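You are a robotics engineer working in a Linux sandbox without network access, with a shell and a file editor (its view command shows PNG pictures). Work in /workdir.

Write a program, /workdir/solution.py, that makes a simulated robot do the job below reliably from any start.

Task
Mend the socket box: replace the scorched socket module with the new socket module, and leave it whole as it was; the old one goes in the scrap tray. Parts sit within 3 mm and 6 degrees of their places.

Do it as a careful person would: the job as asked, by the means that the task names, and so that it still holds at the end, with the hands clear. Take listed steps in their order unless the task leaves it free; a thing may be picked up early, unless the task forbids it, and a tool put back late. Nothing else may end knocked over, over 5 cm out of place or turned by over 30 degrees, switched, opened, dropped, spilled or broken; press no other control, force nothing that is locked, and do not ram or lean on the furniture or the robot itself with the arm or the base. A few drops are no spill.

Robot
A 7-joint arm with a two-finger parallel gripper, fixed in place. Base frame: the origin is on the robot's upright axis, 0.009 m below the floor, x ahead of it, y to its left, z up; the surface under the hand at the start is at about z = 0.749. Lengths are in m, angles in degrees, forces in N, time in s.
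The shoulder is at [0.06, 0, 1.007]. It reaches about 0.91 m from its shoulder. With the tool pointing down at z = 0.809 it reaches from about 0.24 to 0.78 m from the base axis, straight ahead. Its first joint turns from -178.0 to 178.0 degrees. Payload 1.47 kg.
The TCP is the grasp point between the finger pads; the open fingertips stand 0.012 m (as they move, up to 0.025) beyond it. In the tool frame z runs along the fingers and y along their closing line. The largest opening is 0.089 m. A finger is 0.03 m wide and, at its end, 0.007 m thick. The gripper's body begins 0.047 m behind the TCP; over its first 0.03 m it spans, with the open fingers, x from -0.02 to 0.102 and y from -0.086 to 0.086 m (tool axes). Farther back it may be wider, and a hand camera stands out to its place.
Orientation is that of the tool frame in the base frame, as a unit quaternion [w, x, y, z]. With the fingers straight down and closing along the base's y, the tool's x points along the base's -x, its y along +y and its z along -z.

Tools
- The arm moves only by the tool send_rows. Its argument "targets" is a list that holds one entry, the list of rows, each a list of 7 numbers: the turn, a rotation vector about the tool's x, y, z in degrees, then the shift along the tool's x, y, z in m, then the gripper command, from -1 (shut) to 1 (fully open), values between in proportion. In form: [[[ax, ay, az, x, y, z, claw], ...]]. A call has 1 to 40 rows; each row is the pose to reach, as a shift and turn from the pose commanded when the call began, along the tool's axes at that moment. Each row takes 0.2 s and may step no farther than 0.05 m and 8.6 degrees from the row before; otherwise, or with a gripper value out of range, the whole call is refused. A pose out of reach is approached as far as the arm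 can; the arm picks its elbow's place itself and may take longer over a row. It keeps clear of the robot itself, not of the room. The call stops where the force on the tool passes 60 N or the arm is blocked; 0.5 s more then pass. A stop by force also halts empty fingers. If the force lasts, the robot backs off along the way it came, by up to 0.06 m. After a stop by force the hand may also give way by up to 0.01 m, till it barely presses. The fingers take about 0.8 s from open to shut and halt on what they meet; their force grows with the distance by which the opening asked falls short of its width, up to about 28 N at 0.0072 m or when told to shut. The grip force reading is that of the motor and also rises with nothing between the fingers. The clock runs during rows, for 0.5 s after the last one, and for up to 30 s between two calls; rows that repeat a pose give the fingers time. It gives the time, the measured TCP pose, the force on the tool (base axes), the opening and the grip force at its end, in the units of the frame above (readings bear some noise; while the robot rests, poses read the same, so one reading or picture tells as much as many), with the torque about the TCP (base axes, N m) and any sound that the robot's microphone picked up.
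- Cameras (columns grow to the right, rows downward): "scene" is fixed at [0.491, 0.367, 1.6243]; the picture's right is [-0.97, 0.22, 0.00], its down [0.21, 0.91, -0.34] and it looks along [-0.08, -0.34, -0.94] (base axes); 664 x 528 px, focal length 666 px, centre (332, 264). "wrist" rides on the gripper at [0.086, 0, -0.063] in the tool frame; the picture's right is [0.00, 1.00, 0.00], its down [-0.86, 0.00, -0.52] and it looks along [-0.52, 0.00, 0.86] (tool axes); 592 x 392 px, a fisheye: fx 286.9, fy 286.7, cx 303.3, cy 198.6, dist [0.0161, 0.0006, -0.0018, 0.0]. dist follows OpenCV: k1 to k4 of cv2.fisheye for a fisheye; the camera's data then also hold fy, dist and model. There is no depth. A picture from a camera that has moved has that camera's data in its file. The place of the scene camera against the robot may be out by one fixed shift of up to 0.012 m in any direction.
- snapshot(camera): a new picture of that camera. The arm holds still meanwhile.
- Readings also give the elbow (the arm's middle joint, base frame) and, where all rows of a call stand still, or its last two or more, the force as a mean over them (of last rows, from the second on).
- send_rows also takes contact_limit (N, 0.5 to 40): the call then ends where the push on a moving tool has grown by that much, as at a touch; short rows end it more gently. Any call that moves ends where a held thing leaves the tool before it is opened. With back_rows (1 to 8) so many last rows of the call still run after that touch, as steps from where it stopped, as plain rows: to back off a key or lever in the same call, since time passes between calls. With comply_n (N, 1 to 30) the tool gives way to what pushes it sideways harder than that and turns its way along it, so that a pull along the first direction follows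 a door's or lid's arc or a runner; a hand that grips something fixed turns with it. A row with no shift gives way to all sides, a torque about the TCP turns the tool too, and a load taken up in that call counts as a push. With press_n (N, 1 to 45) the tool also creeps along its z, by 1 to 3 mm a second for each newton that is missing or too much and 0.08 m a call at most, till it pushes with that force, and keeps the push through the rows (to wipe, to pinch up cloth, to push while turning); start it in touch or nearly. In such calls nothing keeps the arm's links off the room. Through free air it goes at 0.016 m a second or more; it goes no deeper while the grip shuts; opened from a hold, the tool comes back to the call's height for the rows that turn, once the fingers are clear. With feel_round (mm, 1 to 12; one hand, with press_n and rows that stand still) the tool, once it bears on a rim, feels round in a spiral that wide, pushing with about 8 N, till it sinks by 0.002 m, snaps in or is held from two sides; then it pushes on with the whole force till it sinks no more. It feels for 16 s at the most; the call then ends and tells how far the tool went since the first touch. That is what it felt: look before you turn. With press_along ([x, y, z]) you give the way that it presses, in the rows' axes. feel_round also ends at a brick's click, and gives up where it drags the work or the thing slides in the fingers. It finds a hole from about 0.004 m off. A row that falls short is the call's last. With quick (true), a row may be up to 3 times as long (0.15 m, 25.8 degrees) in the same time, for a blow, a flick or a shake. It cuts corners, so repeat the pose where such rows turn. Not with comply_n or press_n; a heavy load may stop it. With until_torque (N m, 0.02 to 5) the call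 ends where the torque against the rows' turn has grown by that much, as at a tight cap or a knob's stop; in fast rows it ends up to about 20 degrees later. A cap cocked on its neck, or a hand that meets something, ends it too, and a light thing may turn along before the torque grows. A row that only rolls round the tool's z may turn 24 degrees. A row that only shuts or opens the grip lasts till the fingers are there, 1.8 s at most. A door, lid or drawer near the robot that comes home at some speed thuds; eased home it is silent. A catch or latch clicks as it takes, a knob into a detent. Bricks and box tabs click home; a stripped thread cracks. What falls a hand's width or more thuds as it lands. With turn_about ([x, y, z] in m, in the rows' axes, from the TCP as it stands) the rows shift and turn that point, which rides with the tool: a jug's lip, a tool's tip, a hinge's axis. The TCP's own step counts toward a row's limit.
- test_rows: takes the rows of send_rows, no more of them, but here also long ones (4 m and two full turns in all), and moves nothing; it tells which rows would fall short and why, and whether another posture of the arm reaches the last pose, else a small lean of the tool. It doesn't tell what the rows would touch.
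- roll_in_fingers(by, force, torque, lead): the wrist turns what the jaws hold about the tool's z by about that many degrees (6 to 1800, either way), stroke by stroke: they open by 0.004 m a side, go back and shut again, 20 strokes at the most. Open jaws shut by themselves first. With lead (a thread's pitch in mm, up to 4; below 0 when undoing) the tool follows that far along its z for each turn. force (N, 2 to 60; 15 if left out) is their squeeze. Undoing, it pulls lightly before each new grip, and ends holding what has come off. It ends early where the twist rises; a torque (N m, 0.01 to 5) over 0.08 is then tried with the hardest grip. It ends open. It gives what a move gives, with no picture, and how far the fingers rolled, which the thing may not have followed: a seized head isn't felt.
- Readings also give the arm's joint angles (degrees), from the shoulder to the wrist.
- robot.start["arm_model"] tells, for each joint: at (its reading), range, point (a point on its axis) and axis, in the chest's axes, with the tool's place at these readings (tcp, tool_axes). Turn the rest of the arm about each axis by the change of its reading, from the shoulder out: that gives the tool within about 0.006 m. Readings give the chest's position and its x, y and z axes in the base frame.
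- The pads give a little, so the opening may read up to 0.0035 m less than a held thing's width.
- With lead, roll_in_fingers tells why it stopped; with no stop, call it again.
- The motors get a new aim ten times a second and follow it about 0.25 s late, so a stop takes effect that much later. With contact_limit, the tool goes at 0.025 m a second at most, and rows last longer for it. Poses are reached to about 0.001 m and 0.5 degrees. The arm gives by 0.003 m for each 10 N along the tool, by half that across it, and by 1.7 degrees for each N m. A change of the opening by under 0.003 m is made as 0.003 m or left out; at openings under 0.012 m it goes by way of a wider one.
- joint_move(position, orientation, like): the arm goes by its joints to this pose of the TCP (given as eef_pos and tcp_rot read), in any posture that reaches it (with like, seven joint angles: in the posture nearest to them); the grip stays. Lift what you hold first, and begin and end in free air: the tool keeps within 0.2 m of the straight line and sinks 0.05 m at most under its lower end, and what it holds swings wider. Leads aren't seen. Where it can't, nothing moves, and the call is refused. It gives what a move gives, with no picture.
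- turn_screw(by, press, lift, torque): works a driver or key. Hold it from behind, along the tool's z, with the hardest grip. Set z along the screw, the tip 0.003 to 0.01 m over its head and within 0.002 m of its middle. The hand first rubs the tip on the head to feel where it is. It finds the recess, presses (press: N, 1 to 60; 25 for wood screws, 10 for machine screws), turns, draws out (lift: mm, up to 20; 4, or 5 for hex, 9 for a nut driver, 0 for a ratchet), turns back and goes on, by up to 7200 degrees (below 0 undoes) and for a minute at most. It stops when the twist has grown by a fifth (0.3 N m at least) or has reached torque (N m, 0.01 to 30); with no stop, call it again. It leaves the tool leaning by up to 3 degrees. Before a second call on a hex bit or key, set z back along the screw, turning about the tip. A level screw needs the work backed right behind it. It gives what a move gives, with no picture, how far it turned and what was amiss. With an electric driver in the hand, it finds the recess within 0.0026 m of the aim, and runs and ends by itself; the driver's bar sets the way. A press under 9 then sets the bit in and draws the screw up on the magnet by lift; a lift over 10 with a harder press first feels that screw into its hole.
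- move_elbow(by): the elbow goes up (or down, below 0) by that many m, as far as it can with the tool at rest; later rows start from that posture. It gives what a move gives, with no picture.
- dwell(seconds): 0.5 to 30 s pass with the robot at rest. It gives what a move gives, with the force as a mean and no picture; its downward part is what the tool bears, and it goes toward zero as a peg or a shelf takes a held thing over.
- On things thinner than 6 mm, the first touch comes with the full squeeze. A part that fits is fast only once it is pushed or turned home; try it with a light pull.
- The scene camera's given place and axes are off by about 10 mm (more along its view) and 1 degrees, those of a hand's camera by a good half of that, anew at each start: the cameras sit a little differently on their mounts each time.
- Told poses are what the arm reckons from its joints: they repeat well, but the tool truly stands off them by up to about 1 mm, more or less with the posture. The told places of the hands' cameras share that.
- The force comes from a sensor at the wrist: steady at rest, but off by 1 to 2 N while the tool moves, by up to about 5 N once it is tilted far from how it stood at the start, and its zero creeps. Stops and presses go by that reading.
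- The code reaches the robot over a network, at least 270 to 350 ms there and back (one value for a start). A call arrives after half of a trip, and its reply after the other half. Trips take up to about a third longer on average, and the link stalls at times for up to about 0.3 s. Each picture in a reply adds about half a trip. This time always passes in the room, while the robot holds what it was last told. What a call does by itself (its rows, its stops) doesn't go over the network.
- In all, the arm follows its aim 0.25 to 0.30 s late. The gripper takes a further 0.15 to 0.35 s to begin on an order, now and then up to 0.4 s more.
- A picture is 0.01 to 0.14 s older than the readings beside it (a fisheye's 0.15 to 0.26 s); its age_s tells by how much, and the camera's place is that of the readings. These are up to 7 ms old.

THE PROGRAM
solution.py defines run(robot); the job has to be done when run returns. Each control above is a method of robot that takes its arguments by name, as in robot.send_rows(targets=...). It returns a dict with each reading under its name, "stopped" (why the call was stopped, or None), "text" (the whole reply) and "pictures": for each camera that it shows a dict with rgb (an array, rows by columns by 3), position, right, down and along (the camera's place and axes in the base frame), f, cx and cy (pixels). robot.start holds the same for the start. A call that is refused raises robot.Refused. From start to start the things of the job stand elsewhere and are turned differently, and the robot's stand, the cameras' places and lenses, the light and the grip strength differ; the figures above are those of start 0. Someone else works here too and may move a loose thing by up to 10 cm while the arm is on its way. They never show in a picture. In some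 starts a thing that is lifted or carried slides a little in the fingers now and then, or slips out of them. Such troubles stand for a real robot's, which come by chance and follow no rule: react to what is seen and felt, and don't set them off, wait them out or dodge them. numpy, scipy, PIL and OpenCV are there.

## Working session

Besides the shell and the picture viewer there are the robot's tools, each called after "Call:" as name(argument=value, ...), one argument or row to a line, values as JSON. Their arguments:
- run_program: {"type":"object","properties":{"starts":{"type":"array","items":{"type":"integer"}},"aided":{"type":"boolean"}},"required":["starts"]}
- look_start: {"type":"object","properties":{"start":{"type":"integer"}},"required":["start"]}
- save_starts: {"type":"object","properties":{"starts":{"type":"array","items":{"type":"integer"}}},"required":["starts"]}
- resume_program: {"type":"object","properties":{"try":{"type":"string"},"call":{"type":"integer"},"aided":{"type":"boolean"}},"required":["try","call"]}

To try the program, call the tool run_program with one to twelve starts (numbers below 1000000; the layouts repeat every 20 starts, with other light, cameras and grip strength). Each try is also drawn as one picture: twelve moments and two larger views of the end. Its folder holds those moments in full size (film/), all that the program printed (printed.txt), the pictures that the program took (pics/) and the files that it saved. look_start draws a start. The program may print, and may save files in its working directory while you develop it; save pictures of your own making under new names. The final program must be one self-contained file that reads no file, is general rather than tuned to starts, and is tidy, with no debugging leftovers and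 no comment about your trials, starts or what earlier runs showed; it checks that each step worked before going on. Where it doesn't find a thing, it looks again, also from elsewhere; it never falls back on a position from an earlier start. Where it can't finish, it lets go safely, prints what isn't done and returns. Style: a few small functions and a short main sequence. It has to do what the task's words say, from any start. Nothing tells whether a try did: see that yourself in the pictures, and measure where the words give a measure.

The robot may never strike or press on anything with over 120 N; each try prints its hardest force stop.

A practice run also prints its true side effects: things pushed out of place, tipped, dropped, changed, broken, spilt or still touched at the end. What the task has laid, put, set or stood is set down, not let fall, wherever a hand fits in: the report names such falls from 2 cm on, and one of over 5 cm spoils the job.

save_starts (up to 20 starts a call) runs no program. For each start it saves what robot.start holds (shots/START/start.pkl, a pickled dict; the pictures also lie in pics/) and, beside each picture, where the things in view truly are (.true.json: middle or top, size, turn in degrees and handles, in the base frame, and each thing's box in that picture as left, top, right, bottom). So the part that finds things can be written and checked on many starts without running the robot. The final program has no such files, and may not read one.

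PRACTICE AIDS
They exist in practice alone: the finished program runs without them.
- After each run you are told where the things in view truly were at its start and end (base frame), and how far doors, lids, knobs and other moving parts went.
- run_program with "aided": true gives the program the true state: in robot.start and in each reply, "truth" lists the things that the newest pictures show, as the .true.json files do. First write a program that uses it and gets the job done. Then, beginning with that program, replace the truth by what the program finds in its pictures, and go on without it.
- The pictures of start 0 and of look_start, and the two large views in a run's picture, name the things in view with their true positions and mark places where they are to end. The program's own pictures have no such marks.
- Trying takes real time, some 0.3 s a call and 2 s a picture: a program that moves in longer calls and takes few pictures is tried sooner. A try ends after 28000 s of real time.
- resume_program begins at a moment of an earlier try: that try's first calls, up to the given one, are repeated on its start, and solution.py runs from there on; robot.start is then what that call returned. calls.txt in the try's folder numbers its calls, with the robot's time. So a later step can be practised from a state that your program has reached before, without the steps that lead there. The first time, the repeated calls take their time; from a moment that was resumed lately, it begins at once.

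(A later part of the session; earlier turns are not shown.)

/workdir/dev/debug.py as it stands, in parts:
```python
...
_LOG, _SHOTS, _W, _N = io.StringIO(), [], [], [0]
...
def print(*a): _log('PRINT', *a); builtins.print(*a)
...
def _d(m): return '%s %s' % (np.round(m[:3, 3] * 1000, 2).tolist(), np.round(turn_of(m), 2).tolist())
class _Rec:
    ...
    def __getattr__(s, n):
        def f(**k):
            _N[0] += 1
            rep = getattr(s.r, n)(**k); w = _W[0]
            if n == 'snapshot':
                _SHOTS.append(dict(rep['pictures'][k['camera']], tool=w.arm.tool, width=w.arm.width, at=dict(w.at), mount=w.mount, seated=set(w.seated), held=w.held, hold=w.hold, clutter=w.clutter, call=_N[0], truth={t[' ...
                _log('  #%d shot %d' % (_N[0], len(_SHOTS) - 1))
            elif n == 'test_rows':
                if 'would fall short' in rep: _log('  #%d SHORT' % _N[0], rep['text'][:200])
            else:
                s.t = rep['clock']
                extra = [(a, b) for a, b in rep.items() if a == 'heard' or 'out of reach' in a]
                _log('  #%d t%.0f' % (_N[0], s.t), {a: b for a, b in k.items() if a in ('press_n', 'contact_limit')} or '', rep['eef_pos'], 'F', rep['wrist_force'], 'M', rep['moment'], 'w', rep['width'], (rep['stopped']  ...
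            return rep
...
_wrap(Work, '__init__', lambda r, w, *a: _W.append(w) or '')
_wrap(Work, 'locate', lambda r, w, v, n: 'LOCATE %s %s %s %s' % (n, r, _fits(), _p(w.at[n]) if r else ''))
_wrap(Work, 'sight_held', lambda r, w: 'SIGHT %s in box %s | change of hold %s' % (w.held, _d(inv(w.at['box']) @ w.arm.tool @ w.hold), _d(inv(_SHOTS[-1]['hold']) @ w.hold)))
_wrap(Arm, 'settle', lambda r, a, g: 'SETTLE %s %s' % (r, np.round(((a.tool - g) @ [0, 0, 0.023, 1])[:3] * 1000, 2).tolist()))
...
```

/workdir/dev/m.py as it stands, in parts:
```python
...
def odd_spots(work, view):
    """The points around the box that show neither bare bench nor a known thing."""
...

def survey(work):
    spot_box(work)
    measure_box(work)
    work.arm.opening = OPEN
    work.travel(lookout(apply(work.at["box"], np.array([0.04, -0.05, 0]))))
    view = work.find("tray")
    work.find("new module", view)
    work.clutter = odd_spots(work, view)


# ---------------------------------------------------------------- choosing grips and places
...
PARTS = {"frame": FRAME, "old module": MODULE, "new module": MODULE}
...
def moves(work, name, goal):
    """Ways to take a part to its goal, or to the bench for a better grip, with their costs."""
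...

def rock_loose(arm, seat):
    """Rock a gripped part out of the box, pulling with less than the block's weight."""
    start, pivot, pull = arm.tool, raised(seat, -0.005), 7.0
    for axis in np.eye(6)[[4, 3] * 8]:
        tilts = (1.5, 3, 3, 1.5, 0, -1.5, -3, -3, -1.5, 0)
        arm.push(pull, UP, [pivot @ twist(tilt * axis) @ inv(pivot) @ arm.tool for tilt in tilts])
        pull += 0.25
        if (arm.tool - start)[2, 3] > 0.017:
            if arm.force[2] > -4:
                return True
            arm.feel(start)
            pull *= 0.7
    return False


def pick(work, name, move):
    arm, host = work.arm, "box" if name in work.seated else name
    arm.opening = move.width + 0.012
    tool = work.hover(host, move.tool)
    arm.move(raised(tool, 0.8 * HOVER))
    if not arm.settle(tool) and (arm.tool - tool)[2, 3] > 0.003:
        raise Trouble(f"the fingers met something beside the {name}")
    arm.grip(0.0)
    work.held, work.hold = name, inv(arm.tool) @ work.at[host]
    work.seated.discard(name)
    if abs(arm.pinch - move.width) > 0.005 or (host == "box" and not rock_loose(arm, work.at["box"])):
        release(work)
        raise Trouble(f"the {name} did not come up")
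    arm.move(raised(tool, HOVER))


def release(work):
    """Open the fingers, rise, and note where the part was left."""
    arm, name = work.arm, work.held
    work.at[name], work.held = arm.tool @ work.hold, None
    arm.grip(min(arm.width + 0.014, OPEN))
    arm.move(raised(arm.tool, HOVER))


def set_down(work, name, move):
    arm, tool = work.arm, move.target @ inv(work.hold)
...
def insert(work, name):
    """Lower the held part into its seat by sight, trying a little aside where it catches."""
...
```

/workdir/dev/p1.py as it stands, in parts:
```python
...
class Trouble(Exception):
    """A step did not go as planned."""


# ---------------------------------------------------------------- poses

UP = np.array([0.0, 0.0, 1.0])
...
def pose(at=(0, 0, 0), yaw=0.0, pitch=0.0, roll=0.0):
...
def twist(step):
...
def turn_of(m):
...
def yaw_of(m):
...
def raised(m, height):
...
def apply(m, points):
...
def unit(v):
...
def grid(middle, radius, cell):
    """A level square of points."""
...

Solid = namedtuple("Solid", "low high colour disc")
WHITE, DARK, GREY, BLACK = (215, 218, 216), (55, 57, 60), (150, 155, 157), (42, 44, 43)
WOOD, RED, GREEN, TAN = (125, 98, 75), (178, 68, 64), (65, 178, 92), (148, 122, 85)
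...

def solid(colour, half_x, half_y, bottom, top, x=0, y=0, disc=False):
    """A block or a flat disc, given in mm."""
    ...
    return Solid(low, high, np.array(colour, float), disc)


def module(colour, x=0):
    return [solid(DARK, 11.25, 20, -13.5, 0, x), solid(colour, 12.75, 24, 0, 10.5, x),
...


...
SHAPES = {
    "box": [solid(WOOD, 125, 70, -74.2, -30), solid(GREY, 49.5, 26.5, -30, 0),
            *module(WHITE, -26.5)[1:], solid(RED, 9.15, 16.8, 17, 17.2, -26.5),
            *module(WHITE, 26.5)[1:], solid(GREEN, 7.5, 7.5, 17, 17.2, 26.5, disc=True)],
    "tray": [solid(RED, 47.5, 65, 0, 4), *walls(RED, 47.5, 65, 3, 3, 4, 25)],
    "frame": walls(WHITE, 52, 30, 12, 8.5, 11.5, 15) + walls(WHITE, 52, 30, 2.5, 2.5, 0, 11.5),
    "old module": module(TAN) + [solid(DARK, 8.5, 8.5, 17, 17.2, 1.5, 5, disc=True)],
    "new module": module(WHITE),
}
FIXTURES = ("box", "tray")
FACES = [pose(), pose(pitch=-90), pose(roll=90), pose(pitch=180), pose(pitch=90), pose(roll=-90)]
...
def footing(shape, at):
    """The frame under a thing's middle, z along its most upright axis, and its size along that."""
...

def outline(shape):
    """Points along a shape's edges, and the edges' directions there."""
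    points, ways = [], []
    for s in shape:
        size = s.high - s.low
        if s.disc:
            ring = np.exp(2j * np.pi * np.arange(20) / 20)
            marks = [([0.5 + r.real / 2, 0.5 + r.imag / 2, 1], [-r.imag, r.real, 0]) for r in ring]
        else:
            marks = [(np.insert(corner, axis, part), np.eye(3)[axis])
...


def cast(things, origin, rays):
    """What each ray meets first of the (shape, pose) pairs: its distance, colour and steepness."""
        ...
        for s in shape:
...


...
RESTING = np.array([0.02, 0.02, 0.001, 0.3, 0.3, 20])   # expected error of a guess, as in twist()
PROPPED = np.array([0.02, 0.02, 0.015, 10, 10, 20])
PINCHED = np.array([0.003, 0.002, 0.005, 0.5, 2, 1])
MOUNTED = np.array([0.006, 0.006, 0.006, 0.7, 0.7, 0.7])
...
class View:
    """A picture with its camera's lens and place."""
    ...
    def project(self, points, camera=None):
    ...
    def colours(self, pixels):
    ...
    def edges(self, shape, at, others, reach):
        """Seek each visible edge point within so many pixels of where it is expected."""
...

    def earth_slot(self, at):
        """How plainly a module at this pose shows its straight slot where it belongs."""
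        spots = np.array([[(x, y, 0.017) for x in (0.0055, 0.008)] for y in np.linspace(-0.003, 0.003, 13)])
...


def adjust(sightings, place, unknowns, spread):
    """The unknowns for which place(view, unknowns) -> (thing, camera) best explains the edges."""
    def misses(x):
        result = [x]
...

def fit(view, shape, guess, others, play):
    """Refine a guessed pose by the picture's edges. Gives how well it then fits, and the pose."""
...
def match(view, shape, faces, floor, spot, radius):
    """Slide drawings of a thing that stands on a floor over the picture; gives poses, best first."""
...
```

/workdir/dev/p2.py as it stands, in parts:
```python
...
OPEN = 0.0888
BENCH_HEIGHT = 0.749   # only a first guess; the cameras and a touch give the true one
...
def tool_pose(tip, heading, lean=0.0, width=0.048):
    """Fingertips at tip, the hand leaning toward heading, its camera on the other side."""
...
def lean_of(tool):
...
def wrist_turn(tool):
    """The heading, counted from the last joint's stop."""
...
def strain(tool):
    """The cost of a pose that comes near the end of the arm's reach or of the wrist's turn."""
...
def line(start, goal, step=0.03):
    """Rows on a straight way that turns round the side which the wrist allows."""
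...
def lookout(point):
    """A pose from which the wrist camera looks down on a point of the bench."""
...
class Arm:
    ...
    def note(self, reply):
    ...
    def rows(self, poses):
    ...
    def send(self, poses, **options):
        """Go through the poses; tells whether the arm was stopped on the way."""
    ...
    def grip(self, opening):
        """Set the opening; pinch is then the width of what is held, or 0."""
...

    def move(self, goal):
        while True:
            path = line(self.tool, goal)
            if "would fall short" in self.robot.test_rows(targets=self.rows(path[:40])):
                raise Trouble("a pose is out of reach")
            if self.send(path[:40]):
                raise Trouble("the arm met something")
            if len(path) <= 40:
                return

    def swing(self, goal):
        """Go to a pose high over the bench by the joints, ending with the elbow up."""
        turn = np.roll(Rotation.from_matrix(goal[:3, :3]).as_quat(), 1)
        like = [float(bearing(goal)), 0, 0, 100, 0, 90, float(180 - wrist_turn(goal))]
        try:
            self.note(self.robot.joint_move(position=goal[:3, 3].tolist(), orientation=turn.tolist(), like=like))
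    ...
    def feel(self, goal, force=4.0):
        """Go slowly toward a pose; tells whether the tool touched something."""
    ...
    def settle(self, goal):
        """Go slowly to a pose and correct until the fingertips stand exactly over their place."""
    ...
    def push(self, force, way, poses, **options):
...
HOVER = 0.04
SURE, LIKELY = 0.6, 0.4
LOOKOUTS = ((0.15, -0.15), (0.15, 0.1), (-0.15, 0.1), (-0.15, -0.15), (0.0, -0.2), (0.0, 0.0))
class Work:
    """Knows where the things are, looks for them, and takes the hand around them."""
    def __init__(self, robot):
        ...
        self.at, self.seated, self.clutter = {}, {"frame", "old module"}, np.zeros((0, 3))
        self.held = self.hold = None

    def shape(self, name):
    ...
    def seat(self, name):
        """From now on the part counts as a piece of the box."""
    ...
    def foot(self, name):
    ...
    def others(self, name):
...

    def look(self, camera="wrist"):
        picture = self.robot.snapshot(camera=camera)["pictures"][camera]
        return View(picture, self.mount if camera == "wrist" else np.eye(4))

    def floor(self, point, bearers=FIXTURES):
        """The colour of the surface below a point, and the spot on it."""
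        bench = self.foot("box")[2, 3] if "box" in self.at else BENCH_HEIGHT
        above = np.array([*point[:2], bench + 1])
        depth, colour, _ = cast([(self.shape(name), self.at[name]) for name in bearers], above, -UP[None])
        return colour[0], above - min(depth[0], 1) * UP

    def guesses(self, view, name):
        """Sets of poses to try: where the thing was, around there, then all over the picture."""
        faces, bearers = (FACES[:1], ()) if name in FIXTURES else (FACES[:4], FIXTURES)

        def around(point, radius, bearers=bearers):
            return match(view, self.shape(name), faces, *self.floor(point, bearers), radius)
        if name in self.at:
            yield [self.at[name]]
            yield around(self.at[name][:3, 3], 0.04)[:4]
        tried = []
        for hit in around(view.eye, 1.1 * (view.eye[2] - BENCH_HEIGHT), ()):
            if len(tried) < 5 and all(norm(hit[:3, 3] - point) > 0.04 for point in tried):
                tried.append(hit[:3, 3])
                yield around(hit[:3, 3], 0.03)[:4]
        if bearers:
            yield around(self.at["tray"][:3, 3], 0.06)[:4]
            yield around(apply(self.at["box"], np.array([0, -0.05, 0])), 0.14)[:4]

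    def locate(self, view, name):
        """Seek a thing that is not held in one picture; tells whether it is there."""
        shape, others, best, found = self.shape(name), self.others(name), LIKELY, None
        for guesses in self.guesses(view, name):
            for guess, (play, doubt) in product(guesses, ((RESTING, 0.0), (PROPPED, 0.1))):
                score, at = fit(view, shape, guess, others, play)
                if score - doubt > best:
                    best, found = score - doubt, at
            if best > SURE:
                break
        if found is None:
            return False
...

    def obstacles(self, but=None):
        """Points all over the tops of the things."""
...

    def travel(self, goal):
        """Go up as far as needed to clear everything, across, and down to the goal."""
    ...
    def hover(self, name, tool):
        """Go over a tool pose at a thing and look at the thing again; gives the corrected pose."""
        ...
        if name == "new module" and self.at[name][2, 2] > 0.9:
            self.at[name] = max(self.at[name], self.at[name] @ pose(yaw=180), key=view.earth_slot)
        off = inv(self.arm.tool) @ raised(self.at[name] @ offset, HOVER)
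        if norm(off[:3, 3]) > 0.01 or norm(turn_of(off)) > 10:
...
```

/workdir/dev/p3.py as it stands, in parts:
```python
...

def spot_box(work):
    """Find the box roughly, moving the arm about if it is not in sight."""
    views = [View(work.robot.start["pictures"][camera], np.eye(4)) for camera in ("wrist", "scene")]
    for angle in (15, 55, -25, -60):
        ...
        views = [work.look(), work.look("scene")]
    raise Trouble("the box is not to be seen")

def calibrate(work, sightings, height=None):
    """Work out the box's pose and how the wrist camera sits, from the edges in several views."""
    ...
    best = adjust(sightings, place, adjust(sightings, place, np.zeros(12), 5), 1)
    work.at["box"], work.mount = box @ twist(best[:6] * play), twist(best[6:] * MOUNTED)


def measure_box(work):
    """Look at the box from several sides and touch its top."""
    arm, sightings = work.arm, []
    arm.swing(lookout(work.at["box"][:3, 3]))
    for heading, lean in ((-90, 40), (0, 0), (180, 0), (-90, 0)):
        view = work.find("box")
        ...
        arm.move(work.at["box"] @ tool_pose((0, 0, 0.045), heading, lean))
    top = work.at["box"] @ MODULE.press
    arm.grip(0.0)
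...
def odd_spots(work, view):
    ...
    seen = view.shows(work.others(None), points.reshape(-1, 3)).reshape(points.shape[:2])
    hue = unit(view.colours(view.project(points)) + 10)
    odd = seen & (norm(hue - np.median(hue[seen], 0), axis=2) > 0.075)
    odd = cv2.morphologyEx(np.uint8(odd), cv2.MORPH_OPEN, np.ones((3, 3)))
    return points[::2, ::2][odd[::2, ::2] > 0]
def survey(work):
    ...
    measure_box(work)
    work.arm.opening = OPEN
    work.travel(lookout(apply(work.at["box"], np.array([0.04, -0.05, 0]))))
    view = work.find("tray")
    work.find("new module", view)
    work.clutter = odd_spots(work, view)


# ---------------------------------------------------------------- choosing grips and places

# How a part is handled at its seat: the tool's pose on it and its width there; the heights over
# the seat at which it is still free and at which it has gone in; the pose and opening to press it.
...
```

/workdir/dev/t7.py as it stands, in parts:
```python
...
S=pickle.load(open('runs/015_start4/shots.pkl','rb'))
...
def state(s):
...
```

View /workdir/v/a.png

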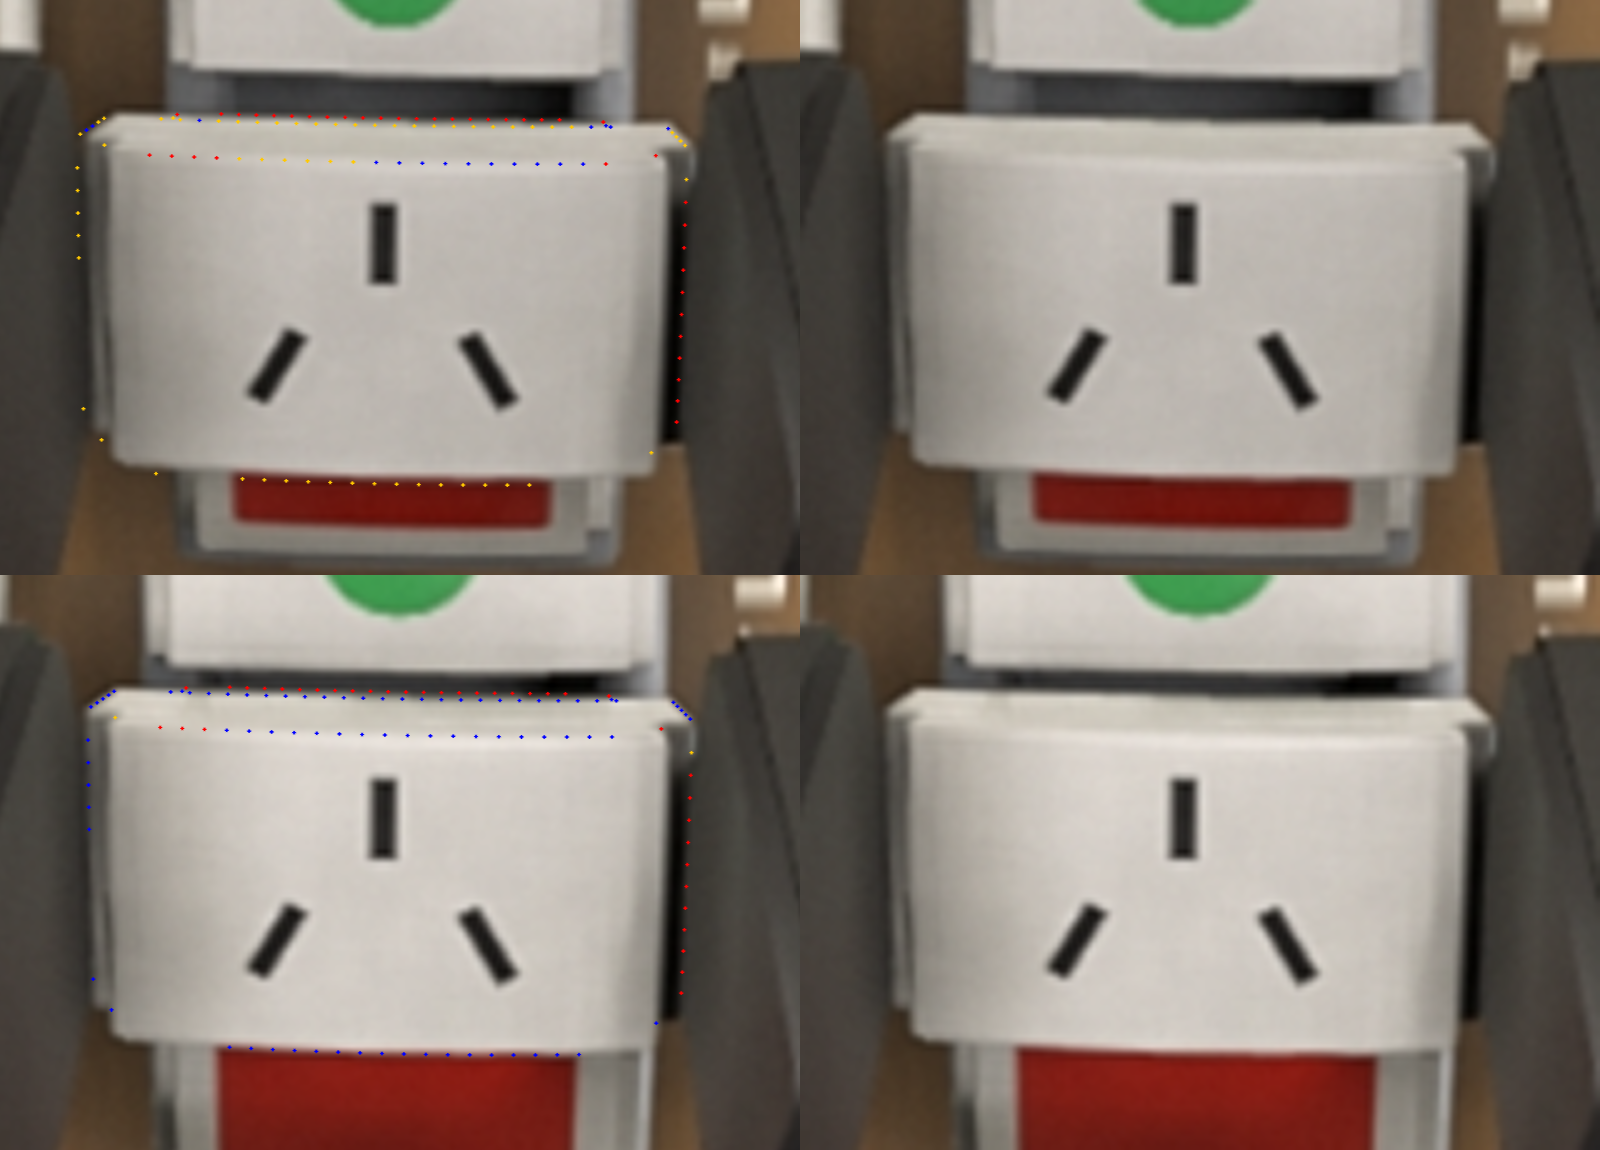

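```bash
cd /workdir && cat > dev/t8.py <<'E'
import sys,pickle; sys.path.insert(0,'dev')
from t7 import *
h0=S[13]['hold']
for i,at in ((14,None),(15,None),(12,1),(28,2)):
    w,v=state(S[i])
    if at is None: at=w.arm.tool@h0
    elif at==2: at=w.arm.tool@S[28]['hold']
    else: w.locate(v,'new module'); at=w.at['new module']
    g=grid(np.array([0,0,0.017]),0.0115,0.0001)
    c=v.colours(v.project(apply(at,g))).mean(2)
    m=np.uint8(c<(np.median(c)+c.min())/2)
    n,lab=cv2.connectedComponents(m)
    for k in range(1,n):
        p=g[lab==k][:,:2]*1000
        if len(p)<300: continue
        e,V=np.linalg.eigh(np.cov(p.T))
        print(i,p.mean(0).round(2),np.sqrt(12*e).round(2),round(np.degrees(np.arctan(V[1,1]/V[0,1])),1))
w,v=state(S[4]); w.at=dict(S[5]['at'])
cl=S[5]['clutter']
im=cv2.resize(np.ascontiguousarray(S[4]['rgb'][...,::-1]),None,fx=2,fy=2)
for p in v.project(cl): cv2.circle(im,(int(p[0]*2),int(p[1]*2)),2,(0,0,255),-1)
cv2.imwrite('v/a.png',im)
w,v=state(S[8]); w.locate(v,'old module')
ms=sorted(moves(w,'new module','box'),key=lambda m:m.cost)
seen=set()
for m in ms:
    k=(round(m.width,3),round(wrist_turn(m.tool)),round(lean_of(m.tool)))
    if k in seen or m.cost>100: continue
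    seen.add(k); t=inv(w.at['box'])@m.target
    print(round(m.cost,1),k,(t[:3,3]*1000).round(),round(yaw_of(t)),t[:3,2].round(1))
E
OMP_NUM_THREADS=1 python3 dev/t8.py
```

```text
14 [-3.68 -7.94] [1.63 6.23] 29.8
14 [6.27 0.01] [1.68 6.  ] -0.2
14 [-3.71  8.07] [1.64 6.2 ] -30.0
15 [-3.45 -7.93] [1.62 6.17] 29.7
15 [ 6.46 -0.05] [1.76 5.91] -0.2
15 [-3.42  7.94] [1.63 6.12] -30.0
12 [-3.63 -7.71] [1.4  5.82] 30.0
12 [6.12 0.12] [1.6  6.17] 0.6
12 [-3.66  8.12] [1.77 6.09] -29.8
28 [-3.33 -5.78] [1.51 6.24] 30.8
28 [6.68 2.5 ] [1.54 6.21] 1.7
28 [-2.91  9.89] [1.56 5.73] -27.1
44.8 (np.float64(0.031), 56, 0) [  20. -163.  -61.] 90 [ 0. -1. -0.]
45.5 (np.float64(0.031), 236, 0) [  20. -163.  -61.] 90 [ 0. -1. -0.]
45.6 (np.float64(0.031), 55, 15) [  20. -163.  -61.] 90 [ 0. -1. -0.]
46.3 (np.float64(0.031), 236, 15) [  20. -163.  -61.] 90 [ 0. -1. -0.]
47.0 (np.float64(0.031), 237, 30) [  20. -163.  -61.] 90 [ 0. -1. -0.]
49.3 (np.float64(0.031), 54, 30) [  20. -163.  -61.] 90 [ 0. -1. -0.]
51.5 (np.float64(0.048), 145, 30) [  22. -165.  -61.] 0 [-1. -0. -0.]
54.9 (np.float64(0.048), 145, 15) [  22. -165.  -61.] 0 [-1. -0. -0.]
55.2 (np.float64(0.048), 146, 0) [  22. -165.  -61.] 0 [-1. -0. -0.]
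57.1 (np.float64(0.048), 326, 0) [  22. -165.  -61.] 0 [-1. -0. -0.]
```

View /workdir/v/a.png

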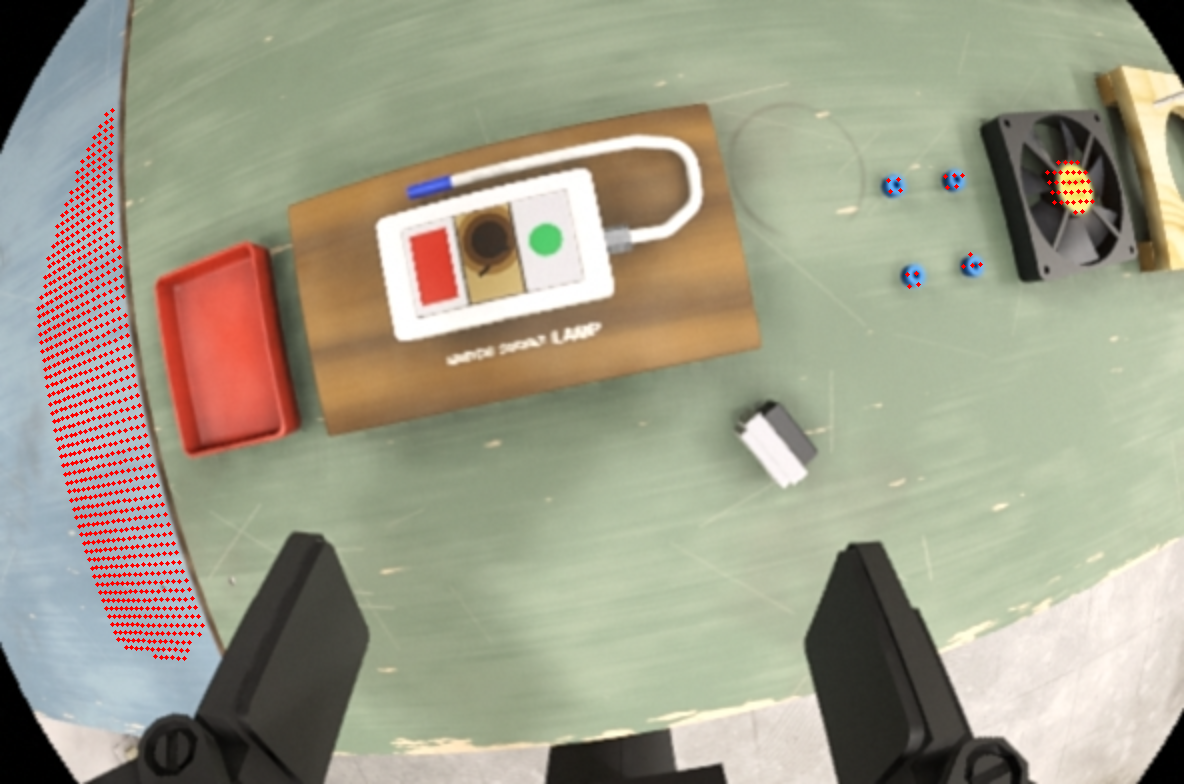

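```bash
cd /workdir && cp dev/m.py dev/m_015.py && cat > dev/ed.py <<'E'
def sub(f, a, b):
    s = open(f).read()
    assert s.count(a) == 1, (f, s.count(a), a[:80])
    open(f, 'w').write(s.replace(a, b))
def between(f, a, b, new):
    s = open(f).read()
    assert s.count(a) == 1, (f, s.count(a), a[:80])
    i = s.index(a); j = s.index(b, i + len(a)) if b else len(s)
    open(f, 'w').write(s[:i] + new + s[j:])
P1, P2, P3, D = 'dev/p1.py', 'dev/p2.py', 'dev/p3.py', 'dev/debug.py'
E
cat > dev/build.sh <<'E'
cd /workdir; cat dev/p1.py dev/p2.py dev/p3.py > dev/m.py; cat dev/m.py dev/debug.py > solution.py; python3 -c "import ast;ast.parse(open('solution.py').read())"; wc -l dev/m.py
E
PYTHONPATH=dev python3 - <<'E'
from ed import *
sub(P1,'"low high colour disc"','"low high colour axes"')
between(P1,'def solid(','def module(','''def solid(colour, half_x, half_y, bottom, top, x=0, y=0):
    """A block, given in mm."""
    low, high = np.array([[x - half_x, y - half_y, bottom], [x + half_x, y + half_y, top]]) / 1000
    return Solid(low, high, np.array(colour, float), None)


def oval(colour, half_long, half_short, x, y=0, yaw=0):
    """A mark on a module's face."""
    axes = (pose(yaw=yaw)[:3, :2] * [half_long, half_short]).T / 1000
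    return solid(colour, half_long, half_long, 17, 17.05, x, y)._replace(axes=axes)


''')
sub(P1,'solid(GREEN, 7.5, 7.5, 17, 17.2, 26.5, disc=True)','oval(GREEN, 7.5, 7.5, 26.5)')
sub(P1,'solid(DARK, 8.5, 8.5, 17, 17.2, 1.5, 5, disc=True)','oval(DARK, 8.5, 8.5, 1.5, 5)')
sub(P1,'FIXTURES = (','SLOTS = [oval(DARK, 3.2, 1, *place) for place in ((6.25, 0, 0), (-3.7, 8, -30), (-3.7, -8, 30))]\nFIXTURES = (')
between(P1,'    points, ways = [], []\n','def cast(','''    marks = []
    for s in shape:
        size = s.high - s.low
        if s.axes is None:
            marks += [(s.low + size * np.insert(corner, axis, part), np.eye(3)[axis])
                      for axis in range(3) for corner in product((0.0, 1.0), repeat=2)
                      for part in np.linspace(0.1, 0.9, min(int(size[axis] / 0.002), 24))]
        else:
            marks += [(s.low + size * [0.5, 0.5, 1] + [r.real, r.imag] @ s.axes, unit([-r.imag, r.real] @ s.axes))
                      for r in np.exp(2j * np.pi * np.arange(20) / 20)]
    return np.array(marks).swapaxes(0, 1)


''')
sub(P1,'''            if s.disc:
                off = start + entry[:, None] * way - (s.low + s.high) / 2
                hit &= 2 * norm(off, axis=1) < s.high[0] - s.low[0]
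''','''            if s.axes is not None:
                off = start + entry[:, None] * way - (s.low + s.high) / 2
                hit &= norm(off[:, :2] @ inv(s.axes[:, :2]), axis=1) < 1
''')
between(P1,'\n    def earth_slot(','\n\ndef adjust(','')
sub(P1,'PINCHED = np.array([0.003, 0.002, 0.005, 0.5, 2, 1])','PINCHED = np.array([0.003, 0.002, 0.005, 0.3, 0.5, 1])')
E
sh dev/build.sh
cat > dev/t9.py <<'E'
import sys,pickle,glob; sys.path.insert(0,'dev')
from t7 import *
import m
h0=S[13]['hold']
cam=inv(S[15]['tool'])@View(S[15],np.eye(4)).told
sh=SHAPES['new module']+SLOTS
for pitch in (0.5,3):
  play=PINCHED.copy(); play[4]=pitch
  for i in (13,14,15,16,20,25,27,28):
    w,v=state(S[i]); w.arm.tool=v.told@inv(cam); at=w.arm.tool@h0
    out=[]
    for d in ((0,0,0),(0,0,0.006),(0,0,-0.006),(0.002,0.002,0)):
        sc,a=fit(v,sh,at@pose(d),w.others('new module'),play); e=inv(at)@a
        out.append('%.2f %s p%.1f'%(sc,(e[:3,3]*1000).round(1),turn_of(e)[1]))
    print(i,' | '.join(out))
for i in (12,26):
    w,v=state(S[i]); at=S[12]['at']['new module'] if i==12 else w.at['new module']
    f=footing(sh,at)[0]; at=pose([*f[:2,3],w.foot('box')[2,3]],yaw_of(f))@inv(f)@at
    s0,a0=fit(v,SHAPES['new module'],at,w.others('new module'),RESTING)
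    for t in (0,180):
        sc,a=fit(v,sh,a0@pose(yaw=t),w.others('new module'),RESTING); print(i,t,round(s0,2),round(sc,2),((inv(a0)@a)[:3,3]*1000).round(2))
E
OMP_NUM_THREADS=1 python3 dev/t9.py
```

```text
924 dev/m.py
13 0.66 [ 0.1 -0.  -0.8] p-0.2 | 0.66 [ 0.1 -0.  -0.8] p-0.2 | 0.66 [ 0.1 -0.  -0.9] p-0.2 | 0.66 [ 0.1 -0.  -0.8] p-0.2
14 0.61 [ 0.1 -0.  -0.8] p-0.2 | 0.61 [ 0.1 -0.  -0.8] p-0.2 | 0.61 [ 0.1 -0.  -0.8] p-0.2 | 0.61 [ 0.1 -0.  -0.8] p-0.2
15 0.58 [ 0.2 -0.1 -0.6] p-0.1 | 0.58 [ 0.2 -0.1 -0.6] p-0.1 | 0.58 [ 0.2 -0.1 -0.7] p-0.1 | 0.34 [ 3.8 -0.3  8.3] p1.0
16 0.57 [ 0.2 -0.  -0.7] p-0.2 | 0.57 [ 0.2 -0.1 -0.6] p-0.2 | 0.57 [ 0.2 -0.  -0.7] p-0.2 | 0.57 [ 0.2 -0.  -0.7] p-0.2
20 0.58 [ 0.1 -0.  -0.8] p0.1 | 0.59 [ 0.1 -0.  -0.7] p0.1 | 0.59 [ 0.1 -0.  -0.8] p0.1 | 0.58 [ 0.1 -0.  -0.8] p0.1
25 0.54 [ 0.2 -0.1 -0.6] p0.0 | 0.55 [ 0.2 -0.1 -0.6] p0.0 | 0.54 [ 0.2 -0.1 -0.6] p-0.0 | 0.54 [ 0.2 -0.1 -0.6] p0.0
27 0.44 [-2.5  1.5 -9.6] p0.1 | 0.46 [-2.3  1.5 -8.6] p0.2 | 0.46 [ -2.7   1.6 -10.5] p0.1 | 0.44 [-2.4  1.5 -9.3] p0.2
28 0.30 [ 0.7  1.2 -1.1] p-0.5 | 0.29 [ 0.7  1.2 -0.9] p-0.2 | 0.48 [-2.4  1.4 -8.9] p0.3 | 0.30 [ 0.7  1.2 -1.1] p-0.2
13 0.67 [ 0.2 -0.  -0.9] p-0.4 | 0.67 [ 0.2 -0.  -0.8] p-0.4 | 0.66 [ 0.1 -0.  -0.9] p-0.4 | 0.67 [ 0.2 -0.  -0.9] p-0.4
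14 0.61 [ 0.2 -0.  -0.8] p-0.3 | 0.61 [ 0.2 -0.  -0.8] p-0.3 | 0.61 [ 0.1 -0.  -0.9] p-0.3 | 0.61 [ 0.2 -0.  -0.8] p-0.3
15 0.58 [ 0.2 -0.1 -0.7] p-0.2 | 0.58 [ 0.2 -0.1 -0.6] p-0.2 | 0.58 [ 0.2 -0.1 -0.7] p-0.2 | 0.53 [ 3.2 -0.2  3.5] p-6.7
16 0.57 [ 0.3 -0.  -0.7] p-0.5 | 0.57 [ 0.3 -0.1 -0.6] p-0.5 | 0.57 [ 0.3 -0.  -0.7] p-0.5 | 0.57 [ 0.3 -0.  -0.7] p-0.6
20 0.59 [ 0.1 -0.  -0.7] p0.2 | 0.59 [ 0.1 -0.  -0.7] p0.2 | 0.56 [ 1.5 -0.2  0.8] p-3.1 | 0.27 [ 0.8  0.2 -9.7] p1.8
25 0.54 [ 0.2 -0.1 -0.6] p0.0 | 0.54 [ 0.2 -0.1 -0.6] p0.0 | 0.54 [ 0.2 -0.  -0.7] p0.0 | 0.55 [ 0.2 -0.1 -0.6] p0.0
27 0.50 [ 0.5  1.2 -4.1] p-4.9 | 0.50 [ 0.5  1.1 -3.8] p-4.9 | 0.51 [ 0.4  1.2 -4.5] p-5.0 | 0.51 [ 0.5  1.2 -4.1] p-4.9
28 0.48 [ 0.5  1.2 -4. ] p-5.1 | 0.47 [ 0.5  1.1 -3.7] p-5.0 | 0.48 [ 0.4  1.2 -4.5] p-5.2 | 0.47 [ 0.5  1.2 -4. ] p-5.0
12 0 0.85 0.88 [-0.05  0.1  -0.32]
12 180 0.85 0.54 [-0.04  0.02 -0.23]
26 0 0.84 0.87 [-0.1  -0.03 -0.55]
26 180 0.84 0.5 [-0.1  -0.03 -0.59]
```

```bash
cd /workdir && PYTHONPATH=dev python3 - <<'E'
from ed import *
sub(P1,'0.005, 0.3, 0.5, 1])','0.005, 0.3, 2, 1])')
sub(P1,'def outline(','''def levelled(shape, at, spot):
    """The pose in which a thing lies flat on the spot, turned as nearly as can be like this."""
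    foot = footing(shape, at)[0]
    return pose(spot, yaw_of(foot)) @ inv(foot) @ at


def outline(''')
between(P2,'    def move(self, goal):','    def swing(','''    def move(self, goal):
        """Go straight to a pose; where a joint would run out, in shorter legs with the elbow raised."""
        leg = 40
        while leg > 3:
            path = line(self.tool, goal)
            if "would fall short" in self.robot.test_rows(targets=self.rows(path[:leg])):
                self.note(self.robot.move_elbow(by=0.3))
                leg = leg * 3 // 5
            elif self.send(path[:leg]):
                raise Trouble("the arm met something")
            elif len(path) <= leg:
                return
        raise Trouble("a pose is out of reach")

''')
sub(P2,'''        self.held = self.hold = None
''','''        self.bench, self.held, self.hold = BENCH_HEIGHT, None, None
''')
between(P2,'    def look(','    def obstacles(','''    def look(self, camera="wrist"):
        reply = self.robot.snapshot(camera=camera)
        self.arm.note(reply)
        return View(reply["pictures"][camera], self.mount if camera == "wrist" else np.eye(4))

    def floor(self, point, bearers=FIXTURES):
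        """The colour of the surface below a point, and the spot on it."""
        above = np.array([*point[:2], self.bench + 1])
        depth, colour, _ = cast([(self.shape(name), self.at[name]) for name in bearers], above, -UP[None])
        return colour[0], above - min(depth[0], 1) * UP

    def guesses(self, view, name):
        """Sets of poses to try: where the thing was, around there, then all over the picture."""
        shape, (faces, bearers) = self.shape(name), (FACES[:1], ()) if name in FIXTURES else (FACES[:4], FIXTURES)

        def around(point, radius, bearers=bearers):
            return match(view, shape, faces, *self.floor(point, bearers), radius)
        if name in self.at:
            yield [levelled(shape, self.at[name], self.floor(self.foot(name)[:3, 3], bearers)[1])]
            yield [self.at[name]] + around(self.at[name][:3, 3], 0.04)[:4]
        tried = []
        for hit in around(view.eye, 1.1 * (view.eye[2] - self.bench), ()):
            if len(tried) < 5 and all(norm(hit[:3, 3] - point) > 0.04 for point in tried):
                tried.append(hit[:3, 3])
                yield around(hit[:3, 3], 0.03)[:4]
        if bearers:
            yield around(self.at["tray"][:3, 3], 0.06)[:4]
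            yield around(apply(self.at["box"], np.array([0, -0.05, 0])), 0.14)[:4]

    def locate(self, view, name, needed=LIKELY):
        """Seek a thing in one picture; away from its old place it has to fit as well as needed."""
        shape, others, best, found = self.shape(name), self.others(name), LIKELY, None
        before = self.at.get(name, np.eye(4))
        for guesses in self.guesses(view, name):
            for guess, (play, doubt) in product(guesses, ((RESTING, 0.0), (PROPPED, 0.1))):
                score, at = fit(view, shape, guess, others, play)
                if score - doubt > best and (score > needed or norm((at - before)[:3, 3]) < 0.015):
                    best, found = score - doubt, at
            if best > SURE:
                break
        if found is None:
            return False
        turned_round = name != "box" and np.trace(inv(before)[:2] @ found[:, :2]) < 0
        self.at[name] = found @ pose(yaw=180 * turned_round)
        return True

    def find(self, name, view=None):
        """Look for a thing, if need be from other places; gives the view that shows it."""
        points = [apply(self.at["box"], np.array([x, y, 0])) for x, y in LOOKOUTS]
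        last = [self.at[name][:3, 3]] if name in self.at else []
        view = view or self.look()
        for needed, point in product((SURE, 0.5, LIKELY), last + points):
            if self.locate(view, name, needed):
                return view
            self.arm.opening = 0.0 if self.held else OPEN
            self.travel(lookout(point))
            view = self.look()
        raise Lost(f"the {name} is not to be seen")

    def sight_held(self, first_hold):
        """Measure the held part and the box in one picture."""
        view, others = self.look(), self.others(self.held)
        shape, guess = SHAPES[self.held] + SLOTS * (self.held == "new module"), self.arm.tool @ first_hold
        best = LIKELY
        for slid in (0.0, 0.006):
            score, at = fit(view, shape, raised(guess, -slid), others, PINCHED)
            if score > best:
                best, self.hold = score + 0.03, inv(self.arm.tool) @ at
        if not self.locate(view, "box"):
            raise Trouble("the box is not to be seen")

''')
sub(P2,'''            self.at[name] = max(self.at[name], self.at[name] @ pose(yaw=180), key=view.earth_slot)
''','''            fits = [fit(view, SHAPES[name] + SLOTS, self.at[name] @ pose(yaw=turn), self.others(name), RESTING)
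                    for turn in (0, 180)]
            self.at[name] = max(fits, key=lambda found: found[0])[1]
''')
sub(P1,'''    """A step did not go as planned."""
''','''    """A step did not go as planned, but may at another try."""


class Lost(Exception):
    """A thing is nowhere to be seen."""
''')
sub(P3,'''    raise Trouble("the box is not to be seen")''','''    raise Lost("the box is not to be seen")''')
sub(P3,'''twist(best[6:] * MOUNTED)
''','''twist(best[6:] * MOUNTED)
    work.bench = work.foot("box")[2, 3]
''')
between(P3,'    arm.swing(lookout(work.at["box"][:3, 3]))\n','    top = work','''    arm.opening = OPEN
    arm.swing(lookout(work.at["box"][:3, 3]))
    for stance in (None, (-90, 40), (180, 0), (0, 0), (-90, 0)):
        if stance:
            arm.move(work.at["box"] @ tool_pose((0, 0, 0.045), *stance))
        view = work.find("box")
        shape, others = work.shape("box"), work.others("box")
        sightings.append(view.edges(shape, fit(view, shape, work.at["box"], others, PROPPED)[1], others, 2))
        calibrate(work, sightings)
''')
sub(P3,'''    hue = unit(view.colours(view.project(points)) + 10)
    odd = seen & (norm(hue - np.median(hue[seen], 0), axis=2) > 0.075)
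''','''    colours = view.colours(view.project(points)) + 10
    bare = np.median(colours[seen], 0)
    odd = seen & ((norm(unit(colours) - unit(bare), axis=2) > 0.075) | (colours.sum(2) < 0.45 * bare.sum()))
''')
sub(P3,'''    spot_box(work)
    measure_box(work)
''','''    spot_box(work)
    persist(work, measure_box)
''')
sub(P3,'''def spot_box(work):''','''def persist(work, step, *arguments, tries=3):
    """Do a step; after a setback get clear and begin it anew."""
    for _ in range(tries - 1):
        try:
            return step(work, *arguments)
        except Trouble as trouble:
            print(f"Trying again: {trouble}.")
            work.setbacks += 1
            work.rise()
    return step(work, *arguments)


def spot_box(work):''')
sub(P2,'self.bench, self.held, self.hold = BENCH_HEIGHT, None, None','self.bench, self.held, self.hold, self.setbacks = BENCH_HEIGHT, None, None, 0')
sub(P2,'''    def travel(self''','''    def rise(self):
        """Lift the hand clear if it is low."""
        if self.arm.tool[2, 3] < self.bench + 0.17:
            self.arm.robot.send_rows(targets=self.arm.rows(line(self.arm.tool, raised(self.arm.tool, HOVER))))

    def travel(self''')
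E
grep -n "def recover" -A40 dev/p3.py | head -5
```

```text
242:def recover(work, name):
243-    """After a setback: get clear, and find the part again if it fell."""
244-    if work.held and not work.arm.pinch:
245-        release(work)
246-        work.find(name)
```

```bash
cd /workdir && PYTHONPATH=dev python3 - <<'E'
from ed import *
between(P2,'    def rise(self):','    def travel(self','')
between(P3,'def persist(','def spot_box(','''def persist(work, step, *arguments, tries=3):
    """Do a step; after a setback lift the hand clear and begin anew."""
    for work.setbacks in range(tries):
        try:
            if work.setbacks and work.arm.tool[2, 3] < work.bench + 0.17:
                work.arm.move(raised(work.arm.tool, HOVER))
            return step(work, *arguments)
        except Trouble as trouble:
            print(f"Setback: {trouble}.")
    raise Failure("too many setbacks")


''')
sub(P1,'''class Lost(Exception):
    """A thing is nowhere to be seen."""''','''class Failure(Exception):
    """The job cannot be finished."""''')
sub(P2,'raise Lost(','raise Failure(')
sub(P3,'raise Lost(','raise Failure(')
between(P3,'def survey(work):','# ------','''def survey(work):
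    """Find the tray, the new module and the bare parts of the bench."""
    work.arm.opening = OPEN
    work.travel(lookout(apply(work.at["box"], np.array([0.04, -0.05, 0]))))
    view = work.find("tray")
    work.find("new module", view)
    work.clutter = odd_spots(work, view)


''')
between(P3,'def rock_loose(',None,'''def rock_loose(arm, seat):
    """Rock a gripped part out of the box, pulling with less than the block's weight."""
    start, pivot, pull = arm.tool, raised(seat, -0.005), 7.0
    for axis in np.eye(6)[[4, 3] * 8]:
        tilts = (1.5, 3, 3, 1.5, 0, -1.5, -3, -3, -1.5, 0)
        arm.push(pull, UP, [pivot @ twist(tilt * axis) @ inv(pivot) @ arm.tool for tilt in tilts])
        pull += 0.25
        if (arm.tool - start)[2, 3] > 0.017:
            if arm.force[2] > -4:
                return
            arm.feel(start)
            pull *= 0.7
    raise Trouble("a part does not come loose")


def pick(work, name, move):
    arm, host = work.arm, "box" if name in work.seated else name
    arm.opening = move.width + 0.012
    tool = work.hover(host, move.tool)
    arm.move(raised(tool, 0.8 * HOVER))
    if not arm.settle(tool) and (arm.tool - tool)[2, 3] > 0.003:
        raise Trouble(f"the fingers met something beside the {name}")
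    arm.grip(0.0)
    work.held, work.hold = name, inv(arm.tool) @ work.at[host]
    work.seated.discard(name)
    try:
        if abs(arm.pinch - move.width) > 0.005:
            raise Trouble(f"the fingers missed the {name}")
        if host == "box" or arm.feel(raised(tool, 0.008), 6):
            rock_loose(arm, work.at[host])
    except Trouble:
        recover(work, name)
        raise
    arm.move(raised(tool, HOVER))


def release(work):
    """Open the fingers, rise, and note where the part was left."""
    arm, name = work.arm, work.held
    work.at[name], work.held = arm.tool @ work.hold, None
    arm.grip(min(arm.width + 0.014, OPEN))
    arm.move(raised(arm.tool, HOVER))


def recover(work, name):
    """Give up a grip that has failed, and see where the part is now."""
    release(work)
    work.arm.grip(OPEN)
    work.find(name)
    off = inv(work.at["box"]) @ work.at[name]
    if norm(off[:2, 3]) < 0.003 and off[2, 3] < PARTS[name].entered and np.abs(off.diagonal()).min() > 0.98:
        work.seat(name)


def set_down(work, name, move):
    arm, tool = work.arm, move.target @ inv(work.hold)
    if move.place == "tray":
        tool = raised(work.hover("tray", raised(tool, 0.05)), -0.05)
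    work.travel(raised(tool, HOVER))
    for force in (3, 8):
        if not arm.feel(raised(tool, -0.015), force):
            raise Trouble(f"the {name} found no footing")
        if (arm.tool - tool)[2, 3] < 0.01:
            break
    release(work)


def insert(work, name):
    """Lower the held part into its seat by sight, trying a little aside where it catches."""
    arm, part, first_hold = work.arm, PARTS[name], work.hold

    def over_seat(x, y, height):
        return work.at["box"] @ pose((x, y, height)) @ inv(work.hold)
    work.travel(over_seat(0, 0, HOVER))
    work.sight_held(first_hold)
    arm.feel(over_seat(0, 0, part.free + 0.002))
    for x, y in 0.0007 * np.array([(0, 0), (0, 0), (1, 0), (-1, 0), (0, 1), (0, -1), *product((2, -2), (0, 1, -1))]):
        work.sight_held(first_hold)
        arm.settle(over_seat(x, y, part.free))
        arm.feel(over_seat(x, y, -0.002))
        if (arm.tool - over_seat(x, y, part.entered))[2, 3] < 0:
            release(work)
            work.seat(name)
            return
        arm.move(raised(arm.tool, 0.004))
    raise Trouble(f"the {name} does not go in")


def shift(work, name, goal):
    """Take a part one grip nearer to its goal; tells whether it is there."""
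    if work.held and not work.arm.pinch:
        recover(work, name)
    if goal == "box" and name in work.seated:
        return True
    ways = [move for move in moves(work, name, goal) if move.cost < np.inf]
    if not ways:
        raise Trouble(f"there is no way to take the {name} to the {goal}")
    variety = np.random.default_rng(work.setbacks)
    move = min(ways, key=lambda way: way.cost + variety.uniform(0, max(work.setbacks - 1, 0)))
    if not work.held:
        pick(work, name, move)
    if move.place == "box":
        insert(work, name)
    else:
        set_down(work, name, move)
    return move.place == goal


def bring(work, name, goal):
    """Take a part to the "bench", the "tray" or the "box", with as many grips as that needs."""
    if not any(persist(work, shift, name, goal, tries=8) for _ in range(8)):
        raise Failure(f"the {name} could not be taken to the {goal}")


def press_home(work, name):
    """Press a part down with the fingertips; tells whether it snapped in and lies level."""
    arm, part = work.arm, PARTS[name]
    arm.opening = part.spread
    tool = work.hover("box", min((work.at["box"] @ pose(yaw=turn) @ part.press for turn in (0, 180)),
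                                 key=lambda m: strain(m) + abs(wrist_turn(m) - wrist_turn(arm.tool))))
    arm.settle(raised(tool, part.free))
    arm.feel(raised(tool, -0.003))
    if (arm.tool - tool)[2, 3] < part.entered:
        for force in (12, 22, 32, 40, 45, 45):
            arm.push(force, -UP, [arm.tool] * 6, comply_n=2)
            if "snap" in arm.heard:
                break
        arm.push(1, -UP, [arm.tool] * 6, comply_n=2)
    proud = (arm.tool - tool)[2, 3]
    arm.move(raised(tool, HOVER))
    return "snap" in arm.heard and abs(proud) < 0.002


def install(work, name):
    for attempt in range(3):
        if attempt:
            bring(work, name, "bench")
        work.arm.heard = ""
        bring(work, name, "box")
        if persist(work, press_home, name):
            return
    raise Failure(f"the {name} does not snap in")


def is_in_tray(work, name):
    work.find(name)
    return (np.abs((inv(work.at["tray"]) @ work.foot(name))[:3, 3]) < (0.04, 0.055, 0.02)).all()


def scrap(work, name):
    for _ in range(3):
        bring(work, name, "tray")
        if persist(work, is_in_tray, name):
            return
    raise Failure(f"the {name} does not stay in the tray")


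def withdraw(work):
    """Set down whatever is still held, and lift the hand clear."""
    if work.arm.pinch:
        work.arm.feel(raised(work.arm.tool, -0.12))
        release(work)
    work.arm.send(line(work.arm.tool, raised(work.arm.tool, 0.08)))


def run(robot):
    work = Work(robot)
    steps = [("find the box", persist, spot_box),
             ("measure the box", persist, measure_box),
             ("find the other things", persist, survey),
             ("take the cover frame off", bring, "frame", "bench"),
             ("put the scorched module in the scrap tray", scrap, "old module"),
             ("fit the new module", install, "new module"),
             ("put the cover frame back", install, "frame")]
    try:
        while steps:
            _, action, *arguments = steps[0]
            action(work, *arguments)
            steps.pop(0)
        print("The socket box is mended.")
    except (Failure, robot.Refused) as failure:
        print(f"Stopped: {failure}. Not done: {'; '.join(step[0] for step in steps)}.")
        if work.held:
            with suppress(Failure, robot.Refused):
                bring(work, work.held, "bench")
    with suppress(Trouble, robot.Refused):
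        withdraw(work)
''')
sub(D,"lambda r, w, v, n: 'LOCATE","lambda r, w, v, n, *x: 'LOCATE")
sub(D,"lambda r, w: 'SIGHT","lambda r, w, h: 'SIGHT")
sub(D,"_d(inv(_SHOTS[-1]['hold']) @ w.hold)","_d(inv(h) @ w.hold)")
sub(D,"_SHOTS.append(dict(","w.arm.note(rep); _SHOTS.append(dict(")
sub(D,"'elbow %.2f' % rep['elbow'][2])","'elbow %.2f' % rep['elbow'][2], n if n != 'send_rows' else '', np.round(rep['joint angles']).astype(int).tolist())")
E
sh dev/build.sh
```

```text
970 dev/m.py
```

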